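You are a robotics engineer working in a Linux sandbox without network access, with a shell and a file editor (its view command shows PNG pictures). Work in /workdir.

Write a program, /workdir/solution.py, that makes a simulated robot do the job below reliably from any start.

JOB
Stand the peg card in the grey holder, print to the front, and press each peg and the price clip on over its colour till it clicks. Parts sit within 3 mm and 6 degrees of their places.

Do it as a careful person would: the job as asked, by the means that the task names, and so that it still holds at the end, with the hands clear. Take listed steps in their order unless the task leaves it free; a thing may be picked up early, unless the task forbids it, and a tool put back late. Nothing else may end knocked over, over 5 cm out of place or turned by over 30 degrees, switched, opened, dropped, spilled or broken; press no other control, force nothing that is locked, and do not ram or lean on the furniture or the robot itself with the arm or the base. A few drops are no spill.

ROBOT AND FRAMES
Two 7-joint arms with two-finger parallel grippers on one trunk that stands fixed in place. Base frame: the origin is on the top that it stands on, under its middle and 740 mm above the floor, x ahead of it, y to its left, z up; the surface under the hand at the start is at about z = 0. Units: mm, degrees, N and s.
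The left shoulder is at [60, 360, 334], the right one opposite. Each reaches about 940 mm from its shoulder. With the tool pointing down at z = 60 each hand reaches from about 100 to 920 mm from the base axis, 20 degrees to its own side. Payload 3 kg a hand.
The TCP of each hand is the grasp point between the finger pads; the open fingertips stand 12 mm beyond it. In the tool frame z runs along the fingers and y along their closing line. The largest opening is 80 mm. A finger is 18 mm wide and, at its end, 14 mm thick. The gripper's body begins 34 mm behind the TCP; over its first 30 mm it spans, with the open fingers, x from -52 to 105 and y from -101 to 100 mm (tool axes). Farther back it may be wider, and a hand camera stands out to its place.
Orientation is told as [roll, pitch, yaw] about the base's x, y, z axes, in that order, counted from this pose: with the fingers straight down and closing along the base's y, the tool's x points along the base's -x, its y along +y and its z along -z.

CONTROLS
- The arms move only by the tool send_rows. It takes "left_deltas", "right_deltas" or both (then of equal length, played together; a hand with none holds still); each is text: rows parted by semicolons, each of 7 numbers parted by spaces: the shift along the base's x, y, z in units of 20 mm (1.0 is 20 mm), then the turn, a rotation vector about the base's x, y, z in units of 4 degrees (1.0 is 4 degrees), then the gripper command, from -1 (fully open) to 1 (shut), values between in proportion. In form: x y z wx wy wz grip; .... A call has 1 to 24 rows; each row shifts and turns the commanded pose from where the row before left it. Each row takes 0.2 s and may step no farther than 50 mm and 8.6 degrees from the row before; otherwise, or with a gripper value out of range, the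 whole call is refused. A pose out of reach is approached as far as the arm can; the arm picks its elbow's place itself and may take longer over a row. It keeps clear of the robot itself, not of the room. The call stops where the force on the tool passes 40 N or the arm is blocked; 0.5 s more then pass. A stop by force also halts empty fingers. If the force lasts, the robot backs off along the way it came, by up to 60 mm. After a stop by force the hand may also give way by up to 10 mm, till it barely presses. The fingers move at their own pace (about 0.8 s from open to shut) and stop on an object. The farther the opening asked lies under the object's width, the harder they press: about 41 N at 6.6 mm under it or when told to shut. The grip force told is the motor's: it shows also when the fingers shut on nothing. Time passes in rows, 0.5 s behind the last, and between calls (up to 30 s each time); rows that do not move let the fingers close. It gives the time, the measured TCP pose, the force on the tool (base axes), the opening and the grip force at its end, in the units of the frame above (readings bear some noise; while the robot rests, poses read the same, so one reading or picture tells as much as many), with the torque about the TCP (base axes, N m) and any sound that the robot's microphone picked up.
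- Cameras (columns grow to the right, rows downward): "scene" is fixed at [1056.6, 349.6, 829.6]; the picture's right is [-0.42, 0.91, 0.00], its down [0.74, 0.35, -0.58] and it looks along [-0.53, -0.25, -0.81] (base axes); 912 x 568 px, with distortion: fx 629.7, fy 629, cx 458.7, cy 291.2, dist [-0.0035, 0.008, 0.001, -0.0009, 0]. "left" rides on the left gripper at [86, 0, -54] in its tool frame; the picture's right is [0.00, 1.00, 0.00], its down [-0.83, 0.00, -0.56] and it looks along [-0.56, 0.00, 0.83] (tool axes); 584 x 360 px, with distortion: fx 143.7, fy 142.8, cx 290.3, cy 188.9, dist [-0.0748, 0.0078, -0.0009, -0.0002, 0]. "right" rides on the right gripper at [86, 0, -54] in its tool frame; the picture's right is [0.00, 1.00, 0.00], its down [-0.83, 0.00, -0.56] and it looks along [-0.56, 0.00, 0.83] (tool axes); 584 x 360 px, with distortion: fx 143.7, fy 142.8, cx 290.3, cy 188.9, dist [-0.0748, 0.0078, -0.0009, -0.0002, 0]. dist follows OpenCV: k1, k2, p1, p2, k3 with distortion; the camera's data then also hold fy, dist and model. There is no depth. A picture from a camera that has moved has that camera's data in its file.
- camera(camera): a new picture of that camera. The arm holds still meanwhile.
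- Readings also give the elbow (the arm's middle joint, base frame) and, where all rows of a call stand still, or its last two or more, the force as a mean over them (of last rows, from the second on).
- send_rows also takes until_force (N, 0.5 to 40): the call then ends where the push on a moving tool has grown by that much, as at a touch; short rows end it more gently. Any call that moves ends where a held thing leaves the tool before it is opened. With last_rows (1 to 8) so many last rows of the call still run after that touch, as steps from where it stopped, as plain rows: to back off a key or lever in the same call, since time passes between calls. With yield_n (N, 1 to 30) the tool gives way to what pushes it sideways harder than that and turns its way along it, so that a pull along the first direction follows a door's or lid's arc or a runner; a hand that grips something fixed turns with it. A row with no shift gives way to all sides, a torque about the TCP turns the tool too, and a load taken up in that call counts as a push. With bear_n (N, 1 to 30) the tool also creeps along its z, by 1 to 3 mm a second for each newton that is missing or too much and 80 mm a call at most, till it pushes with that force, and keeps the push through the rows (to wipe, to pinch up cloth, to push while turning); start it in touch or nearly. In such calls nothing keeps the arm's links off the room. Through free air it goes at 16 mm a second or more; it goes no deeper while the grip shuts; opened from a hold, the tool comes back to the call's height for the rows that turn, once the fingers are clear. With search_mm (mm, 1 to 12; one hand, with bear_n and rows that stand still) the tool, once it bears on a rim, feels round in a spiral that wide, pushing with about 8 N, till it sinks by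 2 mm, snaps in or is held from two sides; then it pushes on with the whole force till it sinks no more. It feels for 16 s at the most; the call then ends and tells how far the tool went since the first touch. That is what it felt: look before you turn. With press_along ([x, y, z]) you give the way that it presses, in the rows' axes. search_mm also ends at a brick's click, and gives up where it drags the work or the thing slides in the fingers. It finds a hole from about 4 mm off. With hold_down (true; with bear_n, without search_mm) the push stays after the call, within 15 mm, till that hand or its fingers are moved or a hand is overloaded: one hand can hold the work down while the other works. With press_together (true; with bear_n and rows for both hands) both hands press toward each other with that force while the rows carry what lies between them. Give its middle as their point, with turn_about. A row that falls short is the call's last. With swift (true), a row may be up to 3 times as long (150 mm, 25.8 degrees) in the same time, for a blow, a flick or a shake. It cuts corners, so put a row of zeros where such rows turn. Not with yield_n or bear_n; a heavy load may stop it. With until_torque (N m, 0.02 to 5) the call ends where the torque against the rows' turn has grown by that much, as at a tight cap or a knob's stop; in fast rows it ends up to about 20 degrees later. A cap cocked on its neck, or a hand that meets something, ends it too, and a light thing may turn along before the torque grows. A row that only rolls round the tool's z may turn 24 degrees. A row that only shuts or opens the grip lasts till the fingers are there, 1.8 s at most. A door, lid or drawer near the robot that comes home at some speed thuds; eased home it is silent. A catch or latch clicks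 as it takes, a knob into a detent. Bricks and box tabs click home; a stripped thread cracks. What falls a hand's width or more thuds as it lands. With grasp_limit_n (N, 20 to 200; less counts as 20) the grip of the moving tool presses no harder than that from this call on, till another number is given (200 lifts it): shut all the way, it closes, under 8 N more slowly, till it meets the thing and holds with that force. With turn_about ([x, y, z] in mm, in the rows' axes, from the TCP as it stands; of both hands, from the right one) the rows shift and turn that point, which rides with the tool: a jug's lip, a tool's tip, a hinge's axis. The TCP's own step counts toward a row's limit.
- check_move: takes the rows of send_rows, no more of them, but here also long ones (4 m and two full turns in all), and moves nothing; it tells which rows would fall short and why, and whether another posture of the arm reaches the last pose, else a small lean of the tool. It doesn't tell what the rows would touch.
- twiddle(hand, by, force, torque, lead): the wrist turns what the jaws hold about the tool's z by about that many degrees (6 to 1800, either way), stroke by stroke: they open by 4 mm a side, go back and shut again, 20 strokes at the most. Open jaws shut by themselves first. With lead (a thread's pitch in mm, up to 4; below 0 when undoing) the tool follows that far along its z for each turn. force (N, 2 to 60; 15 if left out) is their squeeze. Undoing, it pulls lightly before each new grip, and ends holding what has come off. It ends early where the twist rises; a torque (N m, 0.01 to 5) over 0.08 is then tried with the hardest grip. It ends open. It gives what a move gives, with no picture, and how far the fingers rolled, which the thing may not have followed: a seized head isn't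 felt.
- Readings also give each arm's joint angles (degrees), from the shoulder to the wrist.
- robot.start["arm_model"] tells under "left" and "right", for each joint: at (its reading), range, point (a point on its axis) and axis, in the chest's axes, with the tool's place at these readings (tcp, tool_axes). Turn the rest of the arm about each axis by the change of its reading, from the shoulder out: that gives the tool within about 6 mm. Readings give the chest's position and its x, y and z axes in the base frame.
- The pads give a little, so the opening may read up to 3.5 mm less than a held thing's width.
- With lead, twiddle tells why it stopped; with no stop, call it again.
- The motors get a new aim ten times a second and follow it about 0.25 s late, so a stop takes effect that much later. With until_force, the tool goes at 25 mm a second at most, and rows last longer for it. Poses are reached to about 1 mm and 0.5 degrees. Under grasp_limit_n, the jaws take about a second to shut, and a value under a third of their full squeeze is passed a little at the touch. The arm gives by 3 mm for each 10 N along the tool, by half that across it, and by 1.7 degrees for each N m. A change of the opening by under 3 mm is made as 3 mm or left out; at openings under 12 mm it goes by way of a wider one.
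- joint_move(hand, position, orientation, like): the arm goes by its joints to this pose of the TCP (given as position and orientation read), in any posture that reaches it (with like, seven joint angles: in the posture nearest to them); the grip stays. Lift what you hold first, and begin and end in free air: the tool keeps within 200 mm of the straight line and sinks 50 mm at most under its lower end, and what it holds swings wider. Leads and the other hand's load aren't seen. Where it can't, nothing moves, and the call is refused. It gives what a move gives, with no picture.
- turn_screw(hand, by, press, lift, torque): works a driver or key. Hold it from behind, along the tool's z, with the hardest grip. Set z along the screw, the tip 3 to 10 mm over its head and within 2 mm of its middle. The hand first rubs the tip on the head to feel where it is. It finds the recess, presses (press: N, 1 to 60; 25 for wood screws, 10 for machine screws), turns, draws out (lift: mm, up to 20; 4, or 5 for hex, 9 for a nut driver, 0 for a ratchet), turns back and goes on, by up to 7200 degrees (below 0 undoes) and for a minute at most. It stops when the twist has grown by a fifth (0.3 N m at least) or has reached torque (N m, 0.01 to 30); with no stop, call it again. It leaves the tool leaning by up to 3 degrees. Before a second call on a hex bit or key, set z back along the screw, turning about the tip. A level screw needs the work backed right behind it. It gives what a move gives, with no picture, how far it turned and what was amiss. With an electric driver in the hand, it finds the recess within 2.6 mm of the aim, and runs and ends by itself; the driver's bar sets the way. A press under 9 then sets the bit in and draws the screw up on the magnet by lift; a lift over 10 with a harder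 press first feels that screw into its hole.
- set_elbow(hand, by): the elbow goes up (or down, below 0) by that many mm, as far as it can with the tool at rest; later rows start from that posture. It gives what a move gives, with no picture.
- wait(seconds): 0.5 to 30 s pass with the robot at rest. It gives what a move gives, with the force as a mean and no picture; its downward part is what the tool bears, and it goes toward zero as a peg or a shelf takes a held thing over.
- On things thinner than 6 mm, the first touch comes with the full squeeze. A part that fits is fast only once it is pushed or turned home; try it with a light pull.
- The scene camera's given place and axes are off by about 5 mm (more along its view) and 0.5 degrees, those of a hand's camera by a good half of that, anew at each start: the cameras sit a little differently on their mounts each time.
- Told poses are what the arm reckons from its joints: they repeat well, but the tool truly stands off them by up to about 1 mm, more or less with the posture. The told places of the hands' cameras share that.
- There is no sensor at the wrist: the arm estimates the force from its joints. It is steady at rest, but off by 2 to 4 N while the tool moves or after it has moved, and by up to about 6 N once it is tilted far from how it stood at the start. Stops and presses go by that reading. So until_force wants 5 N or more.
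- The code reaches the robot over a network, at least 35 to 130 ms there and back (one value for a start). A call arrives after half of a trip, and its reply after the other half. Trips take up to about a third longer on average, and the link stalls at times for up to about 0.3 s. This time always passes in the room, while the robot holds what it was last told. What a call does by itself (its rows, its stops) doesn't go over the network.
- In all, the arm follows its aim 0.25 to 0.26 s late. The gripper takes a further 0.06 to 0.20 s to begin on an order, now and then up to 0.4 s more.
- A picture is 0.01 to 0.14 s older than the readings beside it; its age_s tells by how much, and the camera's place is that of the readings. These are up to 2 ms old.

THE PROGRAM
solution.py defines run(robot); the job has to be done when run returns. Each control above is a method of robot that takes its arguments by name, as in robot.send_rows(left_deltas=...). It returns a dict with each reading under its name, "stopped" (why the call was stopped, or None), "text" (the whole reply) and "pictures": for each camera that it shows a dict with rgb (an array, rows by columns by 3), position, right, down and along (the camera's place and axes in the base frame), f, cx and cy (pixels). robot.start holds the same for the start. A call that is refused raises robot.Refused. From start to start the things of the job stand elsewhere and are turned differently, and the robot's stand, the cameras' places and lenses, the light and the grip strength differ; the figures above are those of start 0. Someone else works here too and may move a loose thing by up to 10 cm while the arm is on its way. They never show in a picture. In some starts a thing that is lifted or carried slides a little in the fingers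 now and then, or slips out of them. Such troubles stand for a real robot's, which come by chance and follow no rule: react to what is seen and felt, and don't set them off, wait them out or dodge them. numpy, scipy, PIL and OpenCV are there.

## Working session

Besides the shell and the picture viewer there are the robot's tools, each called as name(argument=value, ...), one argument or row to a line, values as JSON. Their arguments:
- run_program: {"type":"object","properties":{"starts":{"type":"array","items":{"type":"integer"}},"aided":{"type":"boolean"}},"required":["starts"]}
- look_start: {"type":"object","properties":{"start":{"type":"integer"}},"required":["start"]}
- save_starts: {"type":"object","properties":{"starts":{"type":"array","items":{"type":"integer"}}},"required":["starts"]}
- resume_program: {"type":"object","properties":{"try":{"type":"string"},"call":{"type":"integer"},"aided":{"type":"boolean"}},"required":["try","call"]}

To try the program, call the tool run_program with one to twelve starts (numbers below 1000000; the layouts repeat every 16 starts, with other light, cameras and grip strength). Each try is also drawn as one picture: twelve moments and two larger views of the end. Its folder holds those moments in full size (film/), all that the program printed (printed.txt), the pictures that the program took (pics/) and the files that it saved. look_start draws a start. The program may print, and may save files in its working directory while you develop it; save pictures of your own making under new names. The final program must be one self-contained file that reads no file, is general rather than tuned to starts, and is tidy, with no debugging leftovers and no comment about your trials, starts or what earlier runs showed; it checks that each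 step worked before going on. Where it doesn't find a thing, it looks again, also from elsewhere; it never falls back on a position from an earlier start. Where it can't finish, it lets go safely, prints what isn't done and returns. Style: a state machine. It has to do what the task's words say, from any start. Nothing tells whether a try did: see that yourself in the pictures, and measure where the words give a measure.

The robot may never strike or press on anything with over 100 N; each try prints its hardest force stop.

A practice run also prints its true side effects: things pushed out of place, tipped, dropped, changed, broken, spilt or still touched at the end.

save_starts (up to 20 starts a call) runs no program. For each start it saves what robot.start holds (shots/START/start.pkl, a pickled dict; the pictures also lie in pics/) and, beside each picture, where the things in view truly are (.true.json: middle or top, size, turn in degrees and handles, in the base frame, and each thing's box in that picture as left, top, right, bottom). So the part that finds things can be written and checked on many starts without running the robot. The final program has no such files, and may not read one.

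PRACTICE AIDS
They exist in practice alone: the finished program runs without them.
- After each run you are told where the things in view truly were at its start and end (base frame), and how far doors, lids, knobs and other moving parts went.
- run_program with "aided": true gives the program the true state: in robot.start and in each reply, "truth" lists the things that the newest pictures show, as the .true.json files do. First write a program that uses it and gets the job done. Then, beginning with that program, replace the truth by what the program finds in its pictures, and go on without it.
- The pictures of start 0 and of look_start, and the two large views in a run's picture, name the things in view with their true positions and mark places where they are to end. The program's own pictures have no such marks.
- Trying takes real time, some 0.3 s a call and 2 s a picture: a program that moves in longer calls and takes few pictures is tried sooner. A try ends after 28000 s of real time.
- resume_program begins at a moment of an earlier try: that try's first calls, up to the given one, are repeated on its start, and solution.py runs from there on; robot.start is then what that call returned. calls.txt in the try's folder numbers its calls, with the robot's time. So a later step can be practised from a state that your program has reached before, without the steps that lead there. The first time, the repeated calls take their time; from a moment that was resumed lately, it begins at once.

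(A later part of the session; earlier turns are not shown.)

```bash
cd /workdir && sed -n 1,520p solution.py
```

```text
"""Stand the peg card in its holder, then press the pegs and the price clip on.

Units are mm, degrees and N. Poses are 4 x 4 matrices in the base frame. A hand's
frame lies at its TCP and equals the base's axes when the fingers point straight down
and close along y: its z runs back along the fingers, and the camera sits on its -x side.
A thing's frame lies at the middle of its foot, with x along the card or rail.
"""
import itertools
from collections import Counter, namedtuple
from contextlib import suppress
from copy import copy
from dataclasses import dataclass, replace
from functools import cached_property, lru_cache

import cv2
import numpy as np
from scipy import ndimage
from scipy.spatial import KDTree
from scipy.spatial.transform import Rotation


# ---------------------------------------------------------------- poses

def pose(place=(0, 0, 0), yaw=0.0, pitch=0.0, roll=0.0):
    T = np.eye(4)
    T[:3, :3] = Rotation.from_euler('xyz', [roll, pitch, yaw], degrees=True).as_matrix()
    T[:3, 3] = place
    return T


def shift(x=0.0, y=0.0, z=0.0):
    T = np.eye(4)
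    T[:3, 3] = x, y, z
    return T


def from_twist(twist):
    T = shift(*twist[:3])
    T[:3, :3] = Rotation.from_rotvec(twist[3:], degrees=True).as_matrix()
    return T


def to_twist(T):
    return np.r_[T[:3, 3], Rotation.from_matrix(T[:3, :3]).as_rotvec(degrees=True)]


def inverse(T):
    return np.linalg.inv(T)


def apply(T, points):
    return np.asarray(points) @ T[:3, :3].T + T[:3, 3]


def heading(vector):
    return np.degrees(np.arctan2(vector[1], vector[0]))


def yaw_of(T):
    return heading(T[:3, 0])


def tilt_of(T):
    return np.degrees(np.arccos(np.clip(T[2, 2], -1, 1)))


def upright(T):
    return pose(T[:3, 3], yaw_of(T))


def lying(T):
    """The nearest pose with z level and one of the other axes upright."""
    level = pose(T[:3, 3], heading(T[:3, 2]), 90)
    return max((level @ pose(yaw=spin) for spin in range(0, 360, 90)), key=lambda side: np.trace(inverse(side) @ T))


def facing_like(T, other):
    """The pose, turned half round if that makes it face the way the other does."""
    return T @ pose(yaw=180 * (T[:3, 0] @ other[:3, 0] < 0))


def raised(T, height):
    return shift(z=height) @ T


def at_height(T, z):
    return raised(T, z - T[2, 3])


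def wrap(angle, period=360):
    return (angle + period / 2) % period - period / 2


def distance(A, B):
    return np.linalg.norm(A[:3, 3] - B[:3, 3])


def unit(vectors):
    return vectors / (np.linalg.norm(vectors, axis=-1, keepdims=True) + 1e-9)


def ramp(value, zero, one):
    return np.clip((value - zero) / (one - zero), 0, 1)


def evenly(a, b, step):
    return np.linspace(a, b, int(np.ceil(np.linalg.norm(b - a) / step)) + 1)


def corners(boxes):
    return np.array([corner for box in boxes for corner in itertools.product(*box)])


def box_points(box, step):
    """Points on the faces of a box that is given as three (low, high) pairs."""
    axes = [evenly(low, high, step) for low, high in box]
    grid = np.stack(np.meshgrid(*axes), -1).reshape(-1, 3)
    return grid[np.isclose(grid[:, :, None], np.array(box)).any((1, 2))]


# ---------------------------------------------------------------- shapes of the things

PEG_COLOURS = ('red', 'yellow', 'green', 'blue')
CLIP_COLOUR = 'orange'
BAR_PLACES = [-133.9 + 21 * i for i in range(12)] + [128.0]
CARD_EDGE = 105.0       # height of the card's top edge between its teeth
HOLDER_FLOOR = 8.0
REST_FLOOR = 10.0
RAIL_FLOOR = 12.0
LEAFLET_SLOPE = 0.51    # mm back for each mm up

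# Weights of red, green and blue whose sum drops when an edge is crossed outward.
TONES = {
    'red': (1, -1, 0), 'yellow': (.5, .5, -1), 'green': (-.8, 1, -.6), 'blue': (-1, 0, 1),
    'orange': (1, 0, -1), 'wood': (1, -1, 0), 'grey': (.5, -1, .5), 'light': (.3, .4, .3),
    'paper': (1, -.7, .3), 'navy': (-.6, -.4, 0), 'red bar': (0, -.6, -.4), 'yellow bar': (0, 0, -1),
    'green bar': (-.5, 0, -.5), 'blue bar': (-.7, -.3, 0), 'orange bar': (0, -.2, -.8),
    'dark': (-.3, -.4, -.3),
}


class Shape:
    """Convex solids, and points along the edges by which a camera can place them."""

    def __init__(self, step):
        self.step = step
        self.lines, self.planes, self.cloud = [], [], []

    def edge(self, a, b, faces, outward, tone, outline=False):
        """An outline shows where just one of its two faces does; a mark where the first does."""
        self.lines.append((a, b, faces[0], faces[-1], outward, TONES[tone], [outline] * 3))

    def prism(self, span, profile, tone=None):
        """A convex (y, z) profile drawn out along x."""
        ring = np.c_[np.zeros(len(profile)), profile]
        following = np.roll(ring, -1, 0)
        normals = unit(np.cross(following - ring, (1, 0, 0)))
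        normals *= np.sign(normals[0] @ (ring[0] - ring.mean(0)))
        ends = [(np.array([x, 0., 0.]), np.array([side, 0., 0.]))
                for x, side in zip(sorted(span), (-1, 1))]
        planes = [np.r_[n, -n @ p] for p, n in [*zip(ring, normals), *ends]]
        self.planes.append(planes + planes[:1] * (8 - len(planes)))
        rim = np.vstack([evenly(a, b, max(self.step, 6)) for a, b in zip(ring, following)])
        self.cloud += [rim + x for x in evenly(ends[0][0], ends[1][0], max(self.step, 6))]
        if tone is None:
            return
        for a, b, face, before in zip(ring, following, normals, np.roll(normals, 1, 0)):
            self.edge(a + ends[0][0], a + ends[1][0], (before, face), before + face, tone, True)
            for x, end in ends:
                self.edge(a + x, b + x, (end, face), end + face, tone, True)

    def box(self, x, y, z, tone=None):
        self.prism(x, [(y[0], z[0]), (y[1], z[0]), (y[1], z[1]), (y[0], z[1])], tone)

    def finish(self):
        lines = np.array(self.lines, float)
        lengths = np.linalg.norm(lines[:, 1] - lines[:, 0], axis=1)
        counts = np.round(lengths / self.step - .2).astype(int)
        parts = np.concatenate([(np.arange(n) + .75) / (n + .5) for n in counts])
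        a, b, self.face, self.other_face, self.outward, self.tone, outline = \
            np.repeat(lines, counts, 0).transpose(1, 0, 2)
        self.points = a + parts[:, None] * (b - a)
        self.tangent = unit(b - a)
        self.outline = outline[:, 0] > 0
        self.planes = np.array(self.planes)
        self.cloud = np.unique(np.vstack(self.cloud), axis=0)
        self.bounds = np.c_[self.cloud.min(0), self.cloud.max(0)]
        return self


def card_shape(bar_colours):
    shape, y, front = Shape(7), -1.5, [(0, -1, 0)]
    for x, colour in zip(BAR_PLACES, bar_colours):
        half, tone = 12.6 if colour == CLIP_COLOUR else 6.5, colour + ' bar'
        for side, z in ((-1, 55), (1, 103.2)):
            shape.edge((x + side * half, y, 57), (x + side * half, y, 101), front, (side, 0, 0), tone)
            shape.edge((x - half + 2, y, z), (x + half - 2, y, z), front, (0, 0, side), tone)
    for side, z in ((-1, 23.8), (1, 51.3)):
        shape.edge((-148, y, z), (148, y, z), front, (0, 0, side), 'navy')
    shape.box((-150, 150), (-1.5, 1.5), (0, CARD_EDGE), 'light')
    for x in [place - 10.5 for place in BAR_PLACES[:-1]] + [109.5, 146]:
        shape.box((x - 3, x + 3), (-1.5, 1.5), (CARD_EDGE, 110))
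    return shape.finish()


def holder_shape():
    shape, top = Shape(5), 29.5
    shape.box((-161.4, 161.4), (-21.6, 21.6), (0, HOLDER_FLOOR), 'grey')
    for s in (-1, 1):
        shape.box((s * 161.4, s * 183.7), (-11.7, 11.7), (0, 3.2), 'grey')
        shape.box((-151, 151), (s * 4.1, s * 13.7), (HOLDER_FLOOR, top), 'grey')
        shape.box((s * 153.4, s * 159.9), (-13.7, 13.7), (HOLDER_FLOOR, top), 'grey')
        for y, seen_from, way in ((4.1, (0, 0, 1), -1), (13.7, (0, s * .93, .37), 1)):
            shape.edge((-150, s * y, top), (150, s * y, top), [seen_from], (0, s * way, 0), 'light')
        for x, seen_from, way in ((153.4, (-s * .7, 0, .7), -1), (159.9, (s, 0, 0), 1)):
            shape.edge((s * x, -13, top), (s * x, 13, top), [seen_from], (s * way, 0, 0), 'light')
    return shape.finish()


def slot_depth(colour):
    return 22.0 if colour == CLIP_COLOUR else 38.0


@lru_cache(None)
def part_shape(colour):
    """A peg or, in its colour, the price clip: a head on two legs."""
    shape = Shape(3)
    if colour == CLIP_COLOUR:
        span, head = (-11.75, 11.75), [(5.2, 22), (5.1, 51.6)]
        leg = [(4.2, 0), (5.3, 0), (5.2, 22), (2, 22), (2, 6)]
    else:
        span, head = (-5.75, 5.75), [(7, 38.5), (8.15, 61.5), (6, 67.5)]
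        leg = [(4.8, 0.4), (6.4, 0.4), (8.1, 27), (7, 38.5), (2, 38.5), (2, 8)]
    shape.prism(span, head + [(-y, z) for y, z in reversed(head)], colour)
    for side in (-1, 1):
        shape.prism(span, [(side * y, z) for y, z in leg], colour)
    return shape.finish()


def rail_shape(length):
    shape = Shape(6)
    shape.box((-length / 2, length / 2), (-26, 26), (0, RAIL_FLOOR), 'wood')
    shape.box((-length / 2 + 4, length / 2 - 4), (-1.2, 1.2), (RAIL_FLOOR, 30))
    return shape.finish()


def rest_shape():
    shape = Shape(6)
    shape.box((-100, 100), (-26, 26), (0, REST_FLOOR), 'wood')
    for x, y in itertools.product((-1, 1), repeat=2):
        shape.box((x * 56, x * 94), (y * 2, y * 16), (REST_FLOOR, 28))
    return shape.finish()


def leaflet_shape():
    shape = Shape(10)
    shape.prism((-210, 210), [(0, 0), (2, 0), (265 * LEAFLET_SLOPE + 2, 265), (265 * LEAFLET_SLOPE, 265)], 'paper')
    return shape.finish()


def pads_shape(opening):
    """The black pads of the fingers, as the camera on their own hand sees them."""
    shape, near = Shape(1.5), [(-1, 0, 0)]
    for side in (-1, 1):
        inner, outer = side * (opening / 2 + 2.5), side * (opening / 2 + 9.05)
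        shape.box((-9, 9), (inner, outer), (-9, 5.45))
        shape.edge((-9, inner, -9), (-9, outer, -9), near, (0, 0, -1), 'dark')
        shape.edge((9, inner, 5.45), (9, outer, 5.45), near, (0, 0, 1), 'dark')
        shape.edge((-9, outer, -8), (-9, outer, 5), near, (0, side, 0), 'dark')
    return shape.finish()


def hand_boxes(opening):
    """Boxes round the fingers, the body, the camera with its clamp, and the wrist."""
    inner = opening / 2
    fingers = [((-half, half), sorted((side * inner, side * (inner + thick))), z)
               for side in (-1, 1)
               for half, thick, z in ((9, 14, (-12, 9)), (10, 21, (9, 20)), (11, 28, (20, 34)))]
    return np.array(fingers + [((-32, 32), (-102, 102), (34, 100)), ((30, 52), (-25, 25), (45, 100)),
                               ((-96, -30), (-25, 25), (46.5, 115)), ((-107, -96), (-25, 25), (58, 115)),
                               ((-55, 55), (-55, 55), (100, 250))])


class Thing:
    def __init__(self, name, shape, T, colour=None):
        self.name, self.shape, self.T, self.colour = name, shape, T, colour
        self.riders = ()        # things that sit on it and move with it

    @property
    def cloud(self):
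        return apply(self.T, self.shape.cloud)

    @property
    def middle(self):
        return self.T @ shift(*self.shape.bounds.mean(1))

    def move_to(self, T):
        for rider in self.riders:
            rider.T = T @ inverse(self.T) @ rider.T
        self.T = T

    def first_hit(self, eye, points):
        """The share of the way from the eye to each point at which the thing is met."""
        back, planes = inverse(self.T), self.shape.planes
        eye, points = apply(back, eye), apply(back, points)
        rate = planes[..., :3] @ (points - eye).T
        rate[np.abs(rate) < 1e-9] = 1e-9
        share = -(planes[..., :3] @ eye + planes[..., 3])[..., None] / rate
        enter = np.where(rate < 0, share, 0).max(1)
        leave = np.where(rate > 0, share, np.inf).min(1)
        return np.where(enter < leave, enter, np.inf).min(0)


# ---------------------------------------------------------------- pictures

TABLE_COLOUR = np.array([122., 148., 120.])     # each picture is balanced to make the top this
MOUNT_ERROR = np.array([3, 3, 4, .3, .3, .3])
POSE_ERROR = np.array([.3, .3, .3, .05, .05, .05])
ON_TABLE = (20, 20, 0, 0, 0, 10)                # play of a thing that stands on a known level
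NEARLY_KNOWN = (2, 2, 0, 0, 0, 1)

# Points on edges, how their pixels change across the edge as they move, the offsets
# found there in pixels, how many pixels were searched, and a weight for each.
Edges = namedtuple('Edges', 'points gradient offset searched weight')


def told_pose(data):
    u, _, vt = np.linalg.svd(np.array([data['right'], data['down'], data['along']]).T)
    T = shift(*data['position'])
    T[:3, :3] = u @ vt
    return T


class Picture:
    """A picture with its lens. mount is the camera's error, shared by all its pictures."""

    def __init__(self, data, mount, hand=None, opening=0.0):
        self.data, self.mount, self.hand, self.opening = data, mount, hand, opening
        self.told = told_pose(data)
        self.slack = np.zeros(6)
        self.free = np.ones(data['rgb'].shape[:2], np.float32)
        self.mask(apply(hand, box_points(box + [-1, 1], 12)) for box in hand_boxes(opening)[:7] if hand is not None)
        self.rgb = data['rgb'].astype(np.float32)
        self.balance()

    def mask(self, clouds):
        """Leave out the pixels that these convex clouds of points cover."""
        free = self.free.copy()
        for cloud in clouds:
            cv2.fillConvexPoly(free, cv2.convexHull(self.project(cloud).round().astype(np.int32)), 0)
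        self.free = cv2.erode(free, np.ones((5, 5)), borderValue=0)
        return self

    def without(self, things):
        return copy(self).mask(thing.cloud for thing in things)

    def balance(self):
        pixels = self.project(box_points(((60, 900), (-390, 390), (0, 0)), 15))
        colours = self.read(self.rgb, pixels)[self.shows(pixels)]
        red, _, blue = colours.T / (colours[:, 1] + 1)
        top = colours[(red + blue > 1.2) & (red + blue < 1.82) & (np.abs(red - blue) < .42)]
        if len(top) > 30:
            self.rgb *= (TABLE_COLOUR / np.median(top, 0)).astype(np.float32)

    @property
    def T(self):
        return self.told @ from_twist(self.mount + self.slack)

    @property
    def pads(self):
        """The pads go with the camera wherever the arm truly is, so they tell its mount alone."""
        return Thing('pads', pads_shape(self.opening), self.T @ inverse(self.told @ from_twist(self.mount)) @ self.hand)

    def project(self, points):
        data, local = self.data, apply(inverse(self.T), points)
        depth = np.maximum(local[..., 2], .2 * np.hypot(local[..., 0], local[..., 1]) + 1e-6)
        x, y = local[..., 0] / depth, local[..., 1] / depth
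        k1, k2, p1, p2, k3 = data.get('dist', np.zeros(5))
        r2 = x * x + y * y
        gain = 1 + r2 * (k1 + r2 * (k2 + r2 * k3))
        u = data['f'] * (x * gain + 2 * p1 * x * y + p2 * (r2 + 2 * x * x))
        v = data.get('fy', data['f']) * (y * gain + p1 * (r2 + 2 * y * y) + 2 * p2 * x * y)
        return np.stack([u + data['cx'] - .5, v + data['cy'] - .5], -1)

    @staticmethod
    def read(image, pixels, method=cv2.INTER_LINEAR):
        grid = pixels.astype(np.float32).reshape(-1, pixels.shape[-2], 2)
        return cv2.remap(image, grid, None, method).reshape(pixels.shape[:-1] + image.shape[2:])

    def shows(self, pixels):
        return self.read(self.free, pixels) > .9

    @cached_property
    def colours(self):
        """For each colour's name, how much (0 to 1) each pixel is of that colour."""
        h, s, v = cv2.split(cv2.cvtColor(self.rgb / 255, cv2.COLOR_RGB2HSV))
        green = 1 - self.rgb[..., ::2].mean(2) / (self.rgb[..., 1] + 1)

        def hue(middle, half, soft):
            return ramp(np.abs(wrap(h - middle)), half + soft, half - soft)

        vivid = ramp(s * v, .45, .56)
        return {
            'red': hue(2, 15, 3) * ramp(s, .35, .5),
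            'yellow': hue(55.5, 11.5, 2) * ramp(s, .45, .6) * ramp(s + v, 1.05, 1.2),
            'green': hue(125, 35, 10) * ramp(s, .33, .47),
            'blue': hue(215, 20, 6) * ramp(s, .3, .45),
            'orange': hue(27, 9, 2) * np.maximum(vivid, ramp(s, .86, .94) * ramp(v, .35, .45)),
            'wood': hue(33, 11, 4) * ramp(s, .28, .42) * (1 - vivid),
            'grey': ramp(green, .13, .07) * ramp(s, .35, .22) * ramp(v, .58, .48),
            'white': ramp(green, .13, .08) * ramp(s, .32, .22) * ramp(v, .45, .6),
            'table': hue(118, 35, 10) * ramp(green, .09, .13) * ramp(s, .47, .33),
        }

    def edges(self, thing, others, reach, on_hand=False):
        """Where the thing's edges truly lie, up to reach mm from where its pose puts them."""
        shape, R, eye = thing.shape, thing.T[:3, :3], self.T[:3, 3]
        points = apply(thing.T, shape.points)
        view, tangent = unit(eye - points), shape.tangent @ R.T
        facing, other = np.sum(shape.face @ R.T * view, 1), np.sum(shape.other_face @ R.T * view, 1)
        keep = np.where(shape.outline, facing * other < 0, facing > .15) & (np.abs(np.sum(tangent * view, 1)) < .97)
        keep = np.flatnonzero(keep & (self.shows(self.project(points)) | on_hand))
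        points, tangent = points[keep], tangent[keep]
        out = unit(np.cross(tangent, view[keep]))
        out *= np.sign(np.sum(out * (shape.outward[keep] @ R.T), 1))[:, None]
        nearly = 1 - 1 / np.linalg.norm(eye - points, axis=1)
        seen = thing.first_hit(eye, points) > nearly
        seen &= ~shape.outline[keep] | np.isinf(thing.first_hit(eye, points + .7 * out))
        for cover, side in itertools.product(others, (-1.5, 1.5)):
            if cover is not thing:
                seen &= cover.first_hit(eye, points + side * out) > nearly
        if seen.sum() < 3:
            return None
        points, tangent, out, tone = points[seen], tangent[seen], out[seen], shape.tone[keep][seen]

        pixels, *moved = self.project(points + np.r_[np.zeros((1, 3)), np.eye(3) / 10][:, None])
        rates = np.stack(moved - pixels, -1) * 10
        along = np.einsum('nij,nj->ni', rates, tangent)
        density, along = np.linalg.norm(along, axis=1) * shape.step, unit(along)
        across = along[:, ::-1] * [1, -1]
        scale = np.einsum('ni,nij,nj->n', across, rates, out)
        across *= np.sign(scale)[:, None]
        searched = np.clip(reach * np.abs(scale), 1.5, 12)
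        steps = np.linspace(-1, 1, 25)
        offsets = searched[:, None] * steps
        drop = 0
        for side, aside in itertools.product((-1, 1), (-1, 0, 1)):
            at = (pixels + aside * along)[:, None] + (offsets + .8 * side)[..., None] * across[:, None]
            drop = drop - side / 3 * np.einsum('nkc,nc->nk', self.read(self.rgb, at, cv2.INTER_CUBIC), tone)
        drop *= self.shows(pixels[:, None] + offsets[..., None] * across[:, None]) | on_hand
        peak = (drop[:, 1:-1] >= drop[:, :-2]) & (drop[:, 1:-1] > drop[:, 2:])
        score = np.where(peak, drop[:, 1:-1] * np.exp(-.7 * steps[1:-1] ** 2), 0)
        rows, best = np.arange(len(score)), score.argmax(1) + 1
        before, top, after = (drop[rows, best + k] for k in (-1, 0, 1))
        between = (before - after) / np.minimum(before - 2 * top + after, -1e-6) / 2
        found = score.max(1) > 4
        offset = np.where(found, offsets[rows, best] + between * searched / 12, searched)
        weight = found * top ** 2 / (top ** 2 + 15 ** 2) * np.minimum(1, density / 2.5)
        return Edges(points, np.einsum('ni,nij->nj', across, rates), offset, searched, weight)


def twist_rates(T, points, gradient):
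    local = gradient @ T[:3, :3]
    return np.hstack([local, np.radians(np.cross(apply(inverse(T), points), local))])


def add_edges(equations, found, frames):
    """Add edges to normal equations in the twists of some frames, given as (number, pose, sign)."""
    points, gradient, offset, searched, weight = found
    rates = np.hstack([sign * twist_rates(T, points, gradient) for _, T, sign in frames])
    columns = [6 * number + i for number, _, _ in frames for i in range(6)]
    weight = 4 * weight / (1 + (offset / (.3 * searched)) ** 2)
    equations[np.ix_(columns, columns + [-1])] += (rates.T * weight) @ np.c_[rates, offset]


def fit(pictures, play, others=(), reaches=(6, 4, 2.5, 1.5, 1.5), calibrate=False, pivot=np.eye(4)):
    """Move things until their edges lie on those in the pictures.

    play tells for each thing how far it may shift along and turn about the axes of the
    pivot, which is a pose in the thing's frame. With calibrate, the mount of the camera
    that took the pictures is corrected too. Gives for each thing the share of its visible
    edge points that found their edge.
    """
    things = list(play)
    pieces = [(i, thing, piece) for i, thing in enumerate(things) for piece in (thing, *thing.riders)]
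    others, mount = {*others, *things}, len(things)
    first = [thing.T @ pivot for thing in things]
    leeway = [*play.values(), MOUNT_ERROR * calibrate] + [POSE_ERROR * (len(pictures) > 1)] * len(pictures)
    stiffness = np.maximum(np.concatenate(leeway), 1e-4) ** -2.
    for reach in reaches:
        state = np.concatenate([to_twist(inverse(T) @ thing.T @ pivot) for T, thing in zip(first, things)]
                               + [pictures[0].mount * calibrate] + [p.slack for p in pictures])
        equations = np.c_[np.diag(stiffness), -stiffness * state]
        hits = {thing: [] for thing in things}
        for k, picture in enumerate(pictures):
            camera = [(mount, picture.T, -1), (mount + 1 + k, picture.T, -1)]
            if calibrate and (found := picture.edges(picture.pads, (), min(reach, 6), on_hand=True)):
                add_edges(equations, found, camera[:1])
            for i, thing, piece in pieces:
                if found := picture.edges(piece, others, reach):
                    add_edges(equations, found, [(i, thing.T @ pivot, 1)] + camera)
                    hits[thing].extend((np.abs(found.offset) < 1) & (found.weight > 0))
        steps = np.linalg.solve(equations[:, :-1], equations[:, -1]).reshape(-1, 6)
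        for thing, step in zip(things, steps):
            thing.move_to(thing.T @ pivot @ from_twist(step) @ inverse(pivot))
        pictures[0].mount += steps[mount] * calibrate
        for picture, step in zip(pictures, steps[mount + 1:]):
            picture.slack += step
    return {thing: np.sum(found) / max(len(found), 8) for thing, found in hits.items()}


def best_fit(pictures, thing, guesses, play, others, reaches, enough=.88, pivot=np.eye(4)):
    """Fit the thing from one guess after another, and keep the best. Gives its share of edges."""
    best, best_T = 0.0, thing.T
    for guess in guesses:
        thing.move_to(guess)
        seen = fit(pictures, {thing: play}, others, reaches, pivot=pivot)[thing]
        if seen > best:
            best, best_T = seen, thing.T
        if best > enough:
```

```bash
cd /workdir && sed -n 520,1000p solution.py
```

```text
        if best > enough:
            break
    thing.move_to(best_T)
    return best


# ---------------------------------------------------------------- finding the things

def probes(colour, xs, ys, z, weight):
    return [(colour, x, y, z, weight / (len(xs) * len(ys))) for x in xs for y in ys]


def spread(half, count):
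    return np.linspace(-half, half, count)


def plinth_probes(colour, half_length, half_width, z, count):
    """A low block of one colour with bare table round it."""
    xs = spread(half_length - 6, count)
    return (probes(colour, xs, spread(half_width - 6, 2), z, .7)
            + probes('table', xs, spread(half_width + 14, 2), 0, .3)
            + probes(colour, xs, spread(half_width + 14, 2), z, -.4)
            + probes(colour, spread(half_length + 8, 2), spread(half_width - 6, 2), z, -.2))


HOLDER_PROBES = plinth_probes('grey', 162, 20, 10, 12)
RAIL_PROBES = plinth_probes('wood', 110, 26, RAIL_FLOOR, 8)
CLIP_PROBES = ([probe for z in (30, 45, 59) for probe in probes(CLIP_COLOUR, spread(8, 3), [0], z, 1 / 3)]
               + probes(CLIP_COLOUR, spread(8, 3), spread(12, 2), 62, -.3))
CARD_PROBES = (probes('blue', spread(142, 12), [0], REST_FLOOR + 37, .35)
               + probes('white', spread(130, 2), [0], REST_FLOOR + 14, .15)
               + probes(CLIP_COLOUR, BAR_PLACES[-1] + spread(6, 3), [0], REST_FLOOR + 68, .15)
               + probes(CLIP_COLOUR, BAR_PLACES[-1] + spread(6, 3), [0], REST_FLOOR + 94, .15)
               + [probe for colour in PEG_COLOURS for z in (68, 94)
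                  for probe in probes(colour, BAR_PLACES[:-1], [0], REST_FLOOR + z, .2)])
LEAFLET_PROBES = (probes('table', spread(195, 6), [-14], 0, .3)
                  + probes('table', spread(195, 6), [7], 14, -.3)
                  + [probe for z in (14, 80, 160) for y in [z * LEAFLET_SLOPE]
                     for probe in probes('white', spread(198, 5), [y], z, .1)
                     + probes('table', spread(198, 2), [y], z, -.4)
                     + probes('table', spread(225, 2), [y], z, .2)])


class Plan:
    """Maps of the table on which several pictures vote for a colour at a height."""

    CELL = 3.0
    CORNER = np.array([30., -510.])
    SIZE = (340, 350)

    def __init__(self, pictures):
        self.pictures, self.pixels, self.layers = pictures, {}, {}
        self.cells = self.CORNER + self.CELL * np.indices(self.SIZE)[::-1].transpose(1, 2, 0)

    def layer(self, colour, z):
        if z not in self.pixels:
            points = np.dstack([self.cells, np.full(self.SIZE, z)])
            self.pixels[z] = [picture.project(points) for picture in self.pictures]
        if (colour, z) not in self.layers:
            votes = voters = 0
            for picture, pixels in zip(self.pictures, self.pixels[z]):
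                shown = picture.shows(pixels)
                votes = votes + shown * picture.read(picture.colours[colour], pixels)
                voters = voters + shown
            self.layers[colour, z] = (votes / np.maximum(voters, 2)).astype(np.float32)
        return self.layers[colour, z]

    def near(self, thing, margin):
        """The cells within a margin of the ground that a thing covers."""
        outline = (thing.cloud[:, :2] - self.CORNER) / self.CELL
        outside = np.ones(self.SIZE, np.uint8)
        cv2.fillConvexPoly(outside, cv2.convexHull(outline.round().astype(np.int32)), 0)
        return cv2.distanceTransform(outside, cv2.DIST_L2, 5) * self.CELL <= margin

    def search(self, pattern, yaws, least, count=1, apart=0.0, barred=None):
        """The best poses on the table for a pattern of probes."""
        pad = int(max(np.hypot(x, y) for _, x, y, _, _ in pattern) / self.CELL) + 2
        padded = {(colour, z): np.pad(self.layer(colour, z), pad) for colour, _, _, z, _ in pattern}
        best, best_yaw = np.full(self.SIZE, -1, np.float32), np.zeros(self.SIZE)
        for yaw in yaws:
            score, turn = np.zeros(self.SIZE, np.float32), pose(yaw=yaw)[:2, :2]
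            for colour, x, y, z, weight in pattern:
                i, j = pad + np.round(turn @ (x, y) / self.CELL).astype(int)
                score += np.float32(weight) * padded[colour, z][j:j + self.SIZE[0], i:i + self.SIZE[1]]
            best_yaw[score > best] = yaw
            best = np.maximum(best, score)
        if barred is not None:
            best[barred] = -1
        found = []
        while len(found) < count and best.max() > least:
            cell = np.unravel_index(best.argmax(), self.SIZE)
            found.append(pose((*self.cells[cell], 0), best_yaw[cell]))
            best[np.linalg.norm(self.cells - self.cells[cell], axis=2) <= apart] = -1
        return found


WIDE_SEARCH = (20, 14, 10, 6, 4, 3, 2.5, 2.5)
WELL_SEEN, PARTLY_SEEN = .62, .3        # shares of a thing's edges that are found
STANDING = (2, 1, .5, 3, .1, .3)        # play of the card in the holder
LEANING = (.3, .2, 0, 3, 0, .15)
RIDING = (4, .5, 4, .5, 5, .5)          # play of a part on the card
ANYHOW = (10, 10, 10, 20, 20, 20)


def colour_votes(pictures, colour, points):
    """The mean vote of the pictures for a colour, over the last but one axis of points."""
    votes = voters = 0
    for picture in pictures:
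        pixels = picture.project(points)
        shown = picture.shows(pixels)
        votes = votes + (shown * picture.read(picture.colours[colour], pixels)).sum(-1)
        voters = voters + shown.sum(-1)
    return votes / np.maximum(voters, 2)


def colour_blob(pictures, colour, spot):
    """The pose, with z along it, of the patch near a spot that all pictures see in a colour; or None."""
    cells = spot + np.moveaxis(np.mgrid[-56:57:4, -56:57:4, -56:57:4], 0, -1)
    votes = colour_votes(pictures, colour, cells.reshape(-1, 1, 3)).reshape(cells.shape[:3])
    coloured = (votes > .7) & (cells[..., 2] > 0)
    blobs, count = ndimage.label(ndimage.binary_dilation(coloured, iterations=2))
    if not count:
        return None
    nearness = coloured * np.exp(-np.linalg.norm(cells - spot, axis=-1) / 15)
    body = cells[coloured & (blobs == 1 + ndimage.sum(nearness, blobs, range(1, count + 1)).argmax())]
    x, y, z = np.linalg.svd(body - body.mean(0), full_matrices=False)[2][0]
    return pose(body.mean(0), heading((x, y)), heading((z, np.hypot(x, y))))


def right_way_up(pictures, part):
    """Above 0 if the dark slot is at the foot of the part as it is placed, and a dark price at its head."""
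    half_length, half_width, top = part.shape.bounds[:, 1]
    marks = [(0, half_length, 2, 1)] + [(90, half_width, 7, -1)] * (part.colour == CLIP_COLOUR)
    zs, contrasts = np.linspace(6, top / 2 - 6, 12), []
    for picture, side, (turn, depth, half, sign) in itertools.product(pictures, (0, 180), marks):
        face = part.T @ pose(yaw=side + turn) @ shift(depth)
        if face[:3, 0] @ unit(picture.T[:3, 3] - part.middle[:3, 3]) > .25:
            pixels = picture.project(apply(face, [[(0, y, z) for y in spread(half, 7)] for z in (*zs, *(top - zs))]))
            foot, head = picture.read(picture.rgb, pixels).max(2).min(1).reshape(2, -1).mean(1)
            contrasts.append(sign * (head - foot) / (head + foot + 1))
    return np.mean(contrasts or 0)


def gap_between(a, b):
    """The least distance from the points of one thing to the box round another."""
    points, (low, high) = apply(inverse(b.T) @ a.T, a.shape.cloud), b.shape.bounds.T
    return np.linalg.norm(points - np.clip(points, low, high), axis=1).min()


def new_part(colour, T):
    return Thing('price clip' if colour == CLIP_COLOUR else f'{colour} peg', part_shape(colour), T, colour)


class Scene:
    """What is known of the things on the table."""

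    def __init__(self):
        self.holder = self.card = self.rest = self.leaflet = None
        self.bar_colours = []
        self.rails = []
        self.waiting = []       # parts that are not on the card
        self.mounted = {}       # parts on the card, by their bar

    def things(self, *but):
        known = [self.holder, self.card, self.rest, self.leaflet,
                 *self.rails, *self.waiting, *self.mounted.values()]
        return [thing for thing in known if thing and thing not in but]

    @property
    def card_seat(self):
        return self.holder.T @ shift(z=HOLDER_FLOOR)

    @property
    def upright_card(self):
        """The card can lean and slide a little in the holder. This is its pose without the lean."""
        return self.card_seat @ shift((inverse(self.card_seat) @ self.card.T)[0, 3])

    def seat(self, bar, like=None):
        """The place of a part on the card; with like, the way round that is nearer to that pose."""
        T = self.card.T @ shift(BAR_PLACES[bar], 0, CARD_EDGE - slot_depth(self.bar_colours[bar]))
        return T if like is None else facing_like(T, like)

    def seats(self, bar):
        """A peg may sit either way round; the clip keeps its front to the front."""
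        turns = (0,) if self.bar_colours[bar] == CLIP_COLOUR else (0, 180)
        return [self.seat(bar) @ pose(yaw=turn) for turn in turns]

    def alike(self, colour):
        return [thing for thing in self.things() if thing.colour == colour]

    def is_new(self, thing):
        return all(distance(thing.middle, other.middle) > 20 for other in self.alike(thing.colour))

    def lacks(self, colour):
        return len(self.alike(colour)) < self.bar_colours.count(colour)

    def bar_under(self, part):
        """The bare bar of its colour over which a part rides, or another on which it is fast; or None."""
        x, y, z = apply(inverse(self.card.T) @ part.T, (0, 0, slot_depth(part.colour)))
        bar = int(np.abs(BAR_PLACES - x).argmin())
        height, tilt = (30, 35) if self.bar_colours[bar] == part.colour else (3, 8)
        astride = abs(x - BAR_PLACES[bar]) < 8 and abs(y) < 4 and -4 < z - CARD_EDGE < height
        return bar if astride and tilt_of(part.T) < tilt and bar not in self.mounted else None

    def free_spots(self):
        """Places in the middle of the table and before the card, the roomiest first."""
        spots = box_points(((380, 680), (-280, 280), (0, 0)), 50)
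        spots = spots[apply(inverse(self.holder.T), spots)[:, 1] < -110]
        cloud = np.vstack([thing.cloud for thing in self.things()])
        room, _ = KDTree(cloud[:, :2]).query(spots[:, :2])
        return spots[np.argsort(-room)]

    def survey(self, pictures, card_stands):
        """Find all things in pictures that one hand took from several places."""
        if card_stands:
            if self.place_standing_card(pictures) < PARTLY_SEEN:
                raise Trouble('the card is not seen in the holder')
            fit(pictures, {self.card: STANDING}, self.things(), WIDE_SEARCH[2:], calibrate=True)
        else:
            self.find_holder_and_card(pictures)
        plan = Plan(pictures)
        self.find_leaflet(plan)
        self.find_waiting_parts(plan)
        plain = [self.card, *self.rails, *self.waiting] + [self.holder] * (not self.card_in_holder)
        fit(pictures, dict.fromkeys(plain, NEARLY_KNOWN), self.things(), (2, 2), calibrate=True)

    @property
    def card_in_holder(self):
        return distance(self.card.T, self.card_seat) < 12

    def find_holder_and_card(self, pictures):
        plan = Plan(pictures)
        holders = plan.search(HOLDER_PROBES, range(-90, 90, 3), .35)
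        cards = plan.search(CARD_PROBES, range(0, 360, 3), .2)
        if not ((holders or self.holder) and cards):
            raise Trouble('the holder or the card is not in sight')
        holder, T = self.holder or Thing('holder', holder_shape(), holders[0]), cards[0] @ shift(z=REST_FLOOR)
        for _ in range(2):
            bars = apply(T, [[(x, -1.5, z) for z in (65, 80, 95)] for x in BAR_PLACES[:-1]])
            votes = np.array([colour_votes(pictures, colour, bars) for colour in PEG_COLOURS])
            colours = [PEG_COLOURS[i] for i in votes.argmax(0)] + [CLIP_COLOUR]
            card = Thing('card', card_shape(colours), T)
            unknown = [card] if self.holder else [card, holder]
            seen = fit(pictures, dict.fromkeys(unknown, ON_TABLE), [holder], WIDE_SEARCH, calibrate=True)
            T = card.T
        if min(seen.values()) < WELL_SEEN:
            raise Trouble('the holder or the card is not seen clearly')
        self.holder, self.card, self.bar_colours = holder, card, colours
        holder.T, card.riders = facing_like(holder.T, T), self.mounted.values()
        if not (self.rest and self.card_in_holder):
            self.rest = Thing('card rest', rest_shape(), T @ shift(z=-REST_FLOOR))

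    def place_standing_card(self, pictures, play=STANDING):
        """Gives the share of the card, with the parts on it, that is seen standing in the holder."""
        guesses = [self.card.T] + [self.upright_card @ pose(roll=lean) for lean in (0, 3, -3)]
        return best_fit(pictures, self.card, guesses, play, self.things(), (8, 5, 3, 2, 2), .8)

    def riding_poses(self, part, bar):
        """Poses in which a part may sit astride the card near a bar."""
        notch = facing_like(self.card.T @ shift(BAR_PLACES[bar], 0, CARD_EDGE), part.T)
        return [notch @ pose((x, 0, z), 0, tilt) @ shift(z=-slot_depth(part.colour))
                for x in (0, 6, -6) for tilt in (0, 12, -12) for z in (0, 8, 16)]

    def place_mounted_part(self, pictures, bar):
        """Gives the share of a part that is seen on the card, at or near its seat."""
        part = self.mounted[bar]
        return best_fit(pictures, part, [part.T] + self.riding_poses(part, bar), RIDING, self.things(),
                        (5, 4, 3, 2, 2), .78)

    def find_leaflet(self, plan):
        front = round(yaw_of(self.holder.T))
        behind = (plan.cells - self.holder.T[:2, 3]) @ self.holder.T[:2, 1] > 30
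        guesses = plan.search(LEAFLET_PROBES, range(front - 39, front + 40, 3), .1, 3, 40, ~behind)
        if guesses:
            self.leaflet = Thing('leaflet', leaflet_shape(), guesses[0])
            best_fit(plan.pictures, self.leaflet, guesses, ON_TABLE, self.things(), (30, 30) + WIDE_SEARCH)

    def find_waiting_parts(self, plan):
        """Find the rails with parts on them. Bare rails and loose parts are kept if they are still there."""
        known, self.rails, self.waiting = self.rails + self.waiting, [], []
        barred = plan.near(self.rest, 20) | plan.near(self.card, 20)
        for T in plan.search(RAIL_PROBES, range(-90, 90, 3), .4, 4, 60, barred):
            self.try_rail(plan.pictures, 220, [T], PEG_COLOURS)
        for T in plan.search(CLIP_PROBES, range(-90, 90, 15), .3, 2, 40, barred):
            self.try_rail(plan.pictures, 60, [T @ pose(yaw=yaw) for yaw in range(0, 180, 30)], [CLIP_COLOUR])
        for thing in filter(self.is_new, known):
            play = np.zeros(6) if thing.colour else ON_TABLE
            if fit(plan.pictures, {thing: play}, self.things(), (10, 6, 4, 4))[thing] > WELL_SEEN:
                (self.waiting if thing.colour else self.rails).append(thing)

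    def try_rail(self, pictures, length, guesses, colours):
        """Keep the guess at a rail that the pictures bear out best, with the parts on it."""
        best, best_score = None, 0
        for T in guesses:
            rail = Thing('rail', rail_shape(length), T)
            fit(pictures, {rail: ON_TABLE}, self.things(), WIDE_SEARCH)
            rail.T = facing_like(rail.T, self.holder.T)
            if any(gap_between(rail, other) == 0 for other in self.rails):
                continue
            parts = self.parts_on(rail, pictures, colours)
            seen = fit(pictures, dict.fromkeys([rail] + parts, NEARLY_KNOWN), self.things(), (4, 3, 2))
            parts = [part for part in parts if seen[part] > .5]
            score = sum(seen[thing] for thing in [rail] + parts)
            if parts and seen[rail] > WELL_SEEN and score > best_score:
                best, best_score = (rail, parts), score
        if best:
            self.rails.append(best[0])
            self.waiting += best[1]

    def stray_spots(self, pictures, colour):
        """Places on the card's edge and on the table where a colour shows outside the known things."""
        taken = [BAR_PLACES[bar] for bar, part in self.mounted.items() if part.colour == colour]
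        xs = [x for x in spread(150, 61) if all(abs(x - other) > 14 for other in taken)]
        edge = apply(self.card.T, [[(x, 0, z) for z in (120, 128)] for x in xs])
        votes = colour_votes(pictures, colour, edge)
        spots = [edge[votes.argmax(), 0]] if votes.max() > .55 else []
        coloured = self.things(self.holder, self.rest, *self.rails)
        plan = Plan([picture.without(coloured) for picture in pictures])
        barred = (np.abs(plan.cells - (530, 0)) > (430, 420)).any(2)
        for z in (8, 30):
            for T in plan.search(probes(colour, spread(3, 2), spread(3, 2), z, 1), [0], .4, 2, 60, barred):
                barred |= np.linalg.norm(plan.cells - T[:2, 3], axis=2) < 50
                spots.append(at_height(T, z)[:3, 3])
        return spots

    def find_stray(self, pictures, colour, spot):
        """The part of that colour near a spot, however it lies; or None."""
        blob = colour_blob([picture.without(self.alike(colour)) for picture in pictures], colour, spot)
        if blob is None:
            return None
        part, found = new_part(colour, np.eye(4)), []
        middle = part.middle
        bodies = [raised(blob, z) @ pose(yaw=spin) for z in (0, -14) for spin in (0, 45, 90, 135)]
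        bodies += [at_height(lying(blob), 7) @ pose((0, 0, along), spin) for along in (0, 12, -12) for spin in (0, 90)]
        guesses = [body @ pose(roll=end) @ inverse(middle) for body in bodies for end in (0, 180)]
        guesses += [pose((*blob[:2, 3], 0), yaw) for yaw in range(0, 180, 30)]
        x, y, z = apply(inverse(self.card.T), blob[:3, 3])
        if abs(y) < 15 and z > CARD_EDGE - 20:
            guesses += self.riding_poses(part, np.abs(BAR_PLACES - x).argmin())[:9]
        for part.T in guesses:
            seen = fit(pictures, {part: ANYHOW}, self.things(), (10, 7, 5, 4, 3, 2, 2), pivot=middle)[part]
            found.append((seen + .4 * right_way_up(pictures, part), seen, part.T))
        _, seen, part.T = max(found, key=lambda each: each[0])
        if part.middle[2, 3] < 13 and abs(part.T[2, 2]) < .13:
            part.T = lying(part.middle) @ inverse(middle)
        return part if seen > .75 else None

    @staticmethod
    def parts_on(rail, pictures, colours):
        xs = np.arange(*rail.shape.bounds[0] + (5, -5))
        scores = []
        for colour in colours:
            half, _, top = part_shape(colour).bounds[:, 1]
            inside, beside = (
                colour_votes(pictures, colour, apply(rail.T, [
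                    [(x + dx, 0, RAIL_FLOOR + top - dz) for dx in offsets for dz in (5, 15, 25)] for x in xs]))
                for offsets in (spread(half - 2, 3), spread(half + 10, 2)))
            scores.append(inside - .3 * beside)
        scores, parts = np.array(scores), []
        while scores.max() > .35:
            colour, at = np.unravel_index(scores.argmax(), scores.shape)
            parts.append(new_part(colours[colour], rail.T @ shift(xs[at], 0, RAIL_FLOOR)))
            scores[:, np.abs(xs - xs[at]) < 26] = 0
        return parts


# ---------------------------------------------------------------- arms

ROW_SHIFT, ROW_TURN, CALL_ROWS = 44.0, 7.8, 24
WRIST = (88.0, 0.0, 207.0)      # the forearm's end in the wrist's frame
WRIST_RANGE = (200.0, 708.0)    # its distance from the shoulder
UPPER_ARM, FOREARM = 326.6, 392.8
ELBOW_OFFSET = 12.1             # by so many degrees the forearm's axis passes over the elbow
ROLL_RANGE, LEAST_BEND = 160.0, 3.0


class Trouble(Exception):
    """A step did not go as planned."""


def step_between(A, B):
    """The shift and the rotation vector, in the base's axes, that lead from A to B."""
    return B[:3, 3] - A[:3, 3], to_twist(B @ inverse(A))[3:]


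def stepped(T, move, turn):
    return from_twist(np.r_[T[:3, 3] + move, turn]) @ shift(*-T[:3, 3]) @ T


def line(A, B, step=ROW_SHIFT):
    """The poses after A on the straight way to B."""
    move, turn = step_between(A, B)
    count = int(max(np.linalg.norm(move) / step, np.linalg.norm(turn) / ROW_TURN)) + 1
    return [stepped(A, part * move, part * turn) for part in np.arange(1, count + 1) / count]


class Arm:
    """One arm with its hand and camera. Both arms share the newest readings."""

    def __init__(self, robot, name, readings):
        self.robot, self.name, self.readings = robot, name, readings
        self.shoulder = np.add(readings['chest position'], readings['arm_model'][name]['point'][1])
        self.side = np.sign(self.shoulder[1])
        self.asked_opening = self.opening
        self.mount = np.zeros(6)
        self.heard = ''
        self.held = None
        self.strain = np.zeros(6)       # by how much the commanded pose leads the hand

    def reading(self, key):
        return self.readings[f'{self.name}_{key}']

    @property
    def T(self):
        return pose(self.reading('position'), *self.reading('orientation')[::-1])

    @property
    def opening(self):
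        return self.reading('gripper_width')

    @property
    def force(self):
        return np.array(self.reading('ft_force'))

    @property
    def holds(self):
        return self.held is not None and abs(self.opening - self.held.width) < self.held.tolerance

    @property
    def twisted(self):
        """Moves by rows wind the upper arm up little by little, toward the ends of its joints."""
        return abs(self.reading('joint angles')[2]) > 85

    def to_polar(self, T):
        """Bearing and range from the shoulder, height, the wrist's roll, and two leans."""
        x, y, _ = T[:3, 3] - self.shoulder
        bearing, yaw = heading((x, y)), heading((T[0, 0] + T[1, 1], T[1, 0] - T[0, 1]))
        lean = to_twist(pose(yaw=-yaw) @ T)[3:5]
        return np.r_[bearing, np.hypot(x, y), T[2, 3], wrap(yaw - bearing + 45 * self.side), lean]

    def from_polar(self, bearing, radius, z, roll, *lean):
        return (pose((*self.shoulder[:2], z), bearing) @ pose((radius, 0, 0), roll - 45 * self.side)
                @ from_twist(np.r_[0, 0, 0, lean, 0]))

    def swing(self, A, B):
        """The poses after A on an arc round the shoulder to B, within the wrist's range."""
        a, b = self.to_polar(A), self.to_polar(B)
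        bearing, radius, z, roll, *lean = b - a
        length = np.linalg.norm([np.radians(bearing) * max(a[1], b[1]), radius, z])
        turn = abs(bearing + roll) + np.linalg.norm(lean)
        count = int(max(length / ROW_SHIFT, turn / ROW_TURN)) + 1
        return [self.from_polar(*q) for q in np.linspace(a, b, count + 1)[1:]]

    def from_nearer_shoulder(self, T):
        return np.r_[T[:2, 3] - np.copysign(self.shoulder[:2], T[:2, 3]), 0]

    def roll_to(self, T):
        return abs(self.to_polar(T)[3] - self.to_polar(self.T)[3])

    def wrist_frame(self, T):
        """The hand's frame, rolled till its x points toward the shoulder."""
        return T @ pose(yaw=heading(apply(inverse(T), self.shoulder)))

    def spans(self, T):
        """Whether the arm's lengths allow this pose, with the wrist neither rolled too far nor straight."""
        x, y, z = apply(self.wrist_frame(T), WRIST) - self.shoulder
        stretch = np.linalg.norm([x, y, z])
        if not WRIST_RANGE[0] < stretch < WRIST_RANGE[1]:
            return False
        fold = np.arccos((stretch ** 2 + FOREARM ** 2 - UPPER_ARM ** 2) / (2 * stretch * FOREARM))
        outward_lean = np.arctan2(T[:2, 2] @ unit([x, y]), T[2, 2])
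        bend = 90 - ELBOW_OFFSET + np.degrees(np.arcsin(z / stretch) - fold + outward_lean)
        return bend > LEAST_BEND and abs(self.to_polar(T)[3]) < ROLL_RANGE

    def rows(self, poses):
        """The rows that lead from the first pose through the others, as a named argument."""
        grip = np.clip(1 - self.asked_opening / 40, -1, 1)
        steps = [step_between(A, B) for A, B in zip(poses, poses[1:])]
        text = '; '.join(' '.join(f'{v:.5f}' for v in (*move / 20, *turn / 4, grip)) for move, turn in steps)
        return {f'{self.name}_deltas': text}
```

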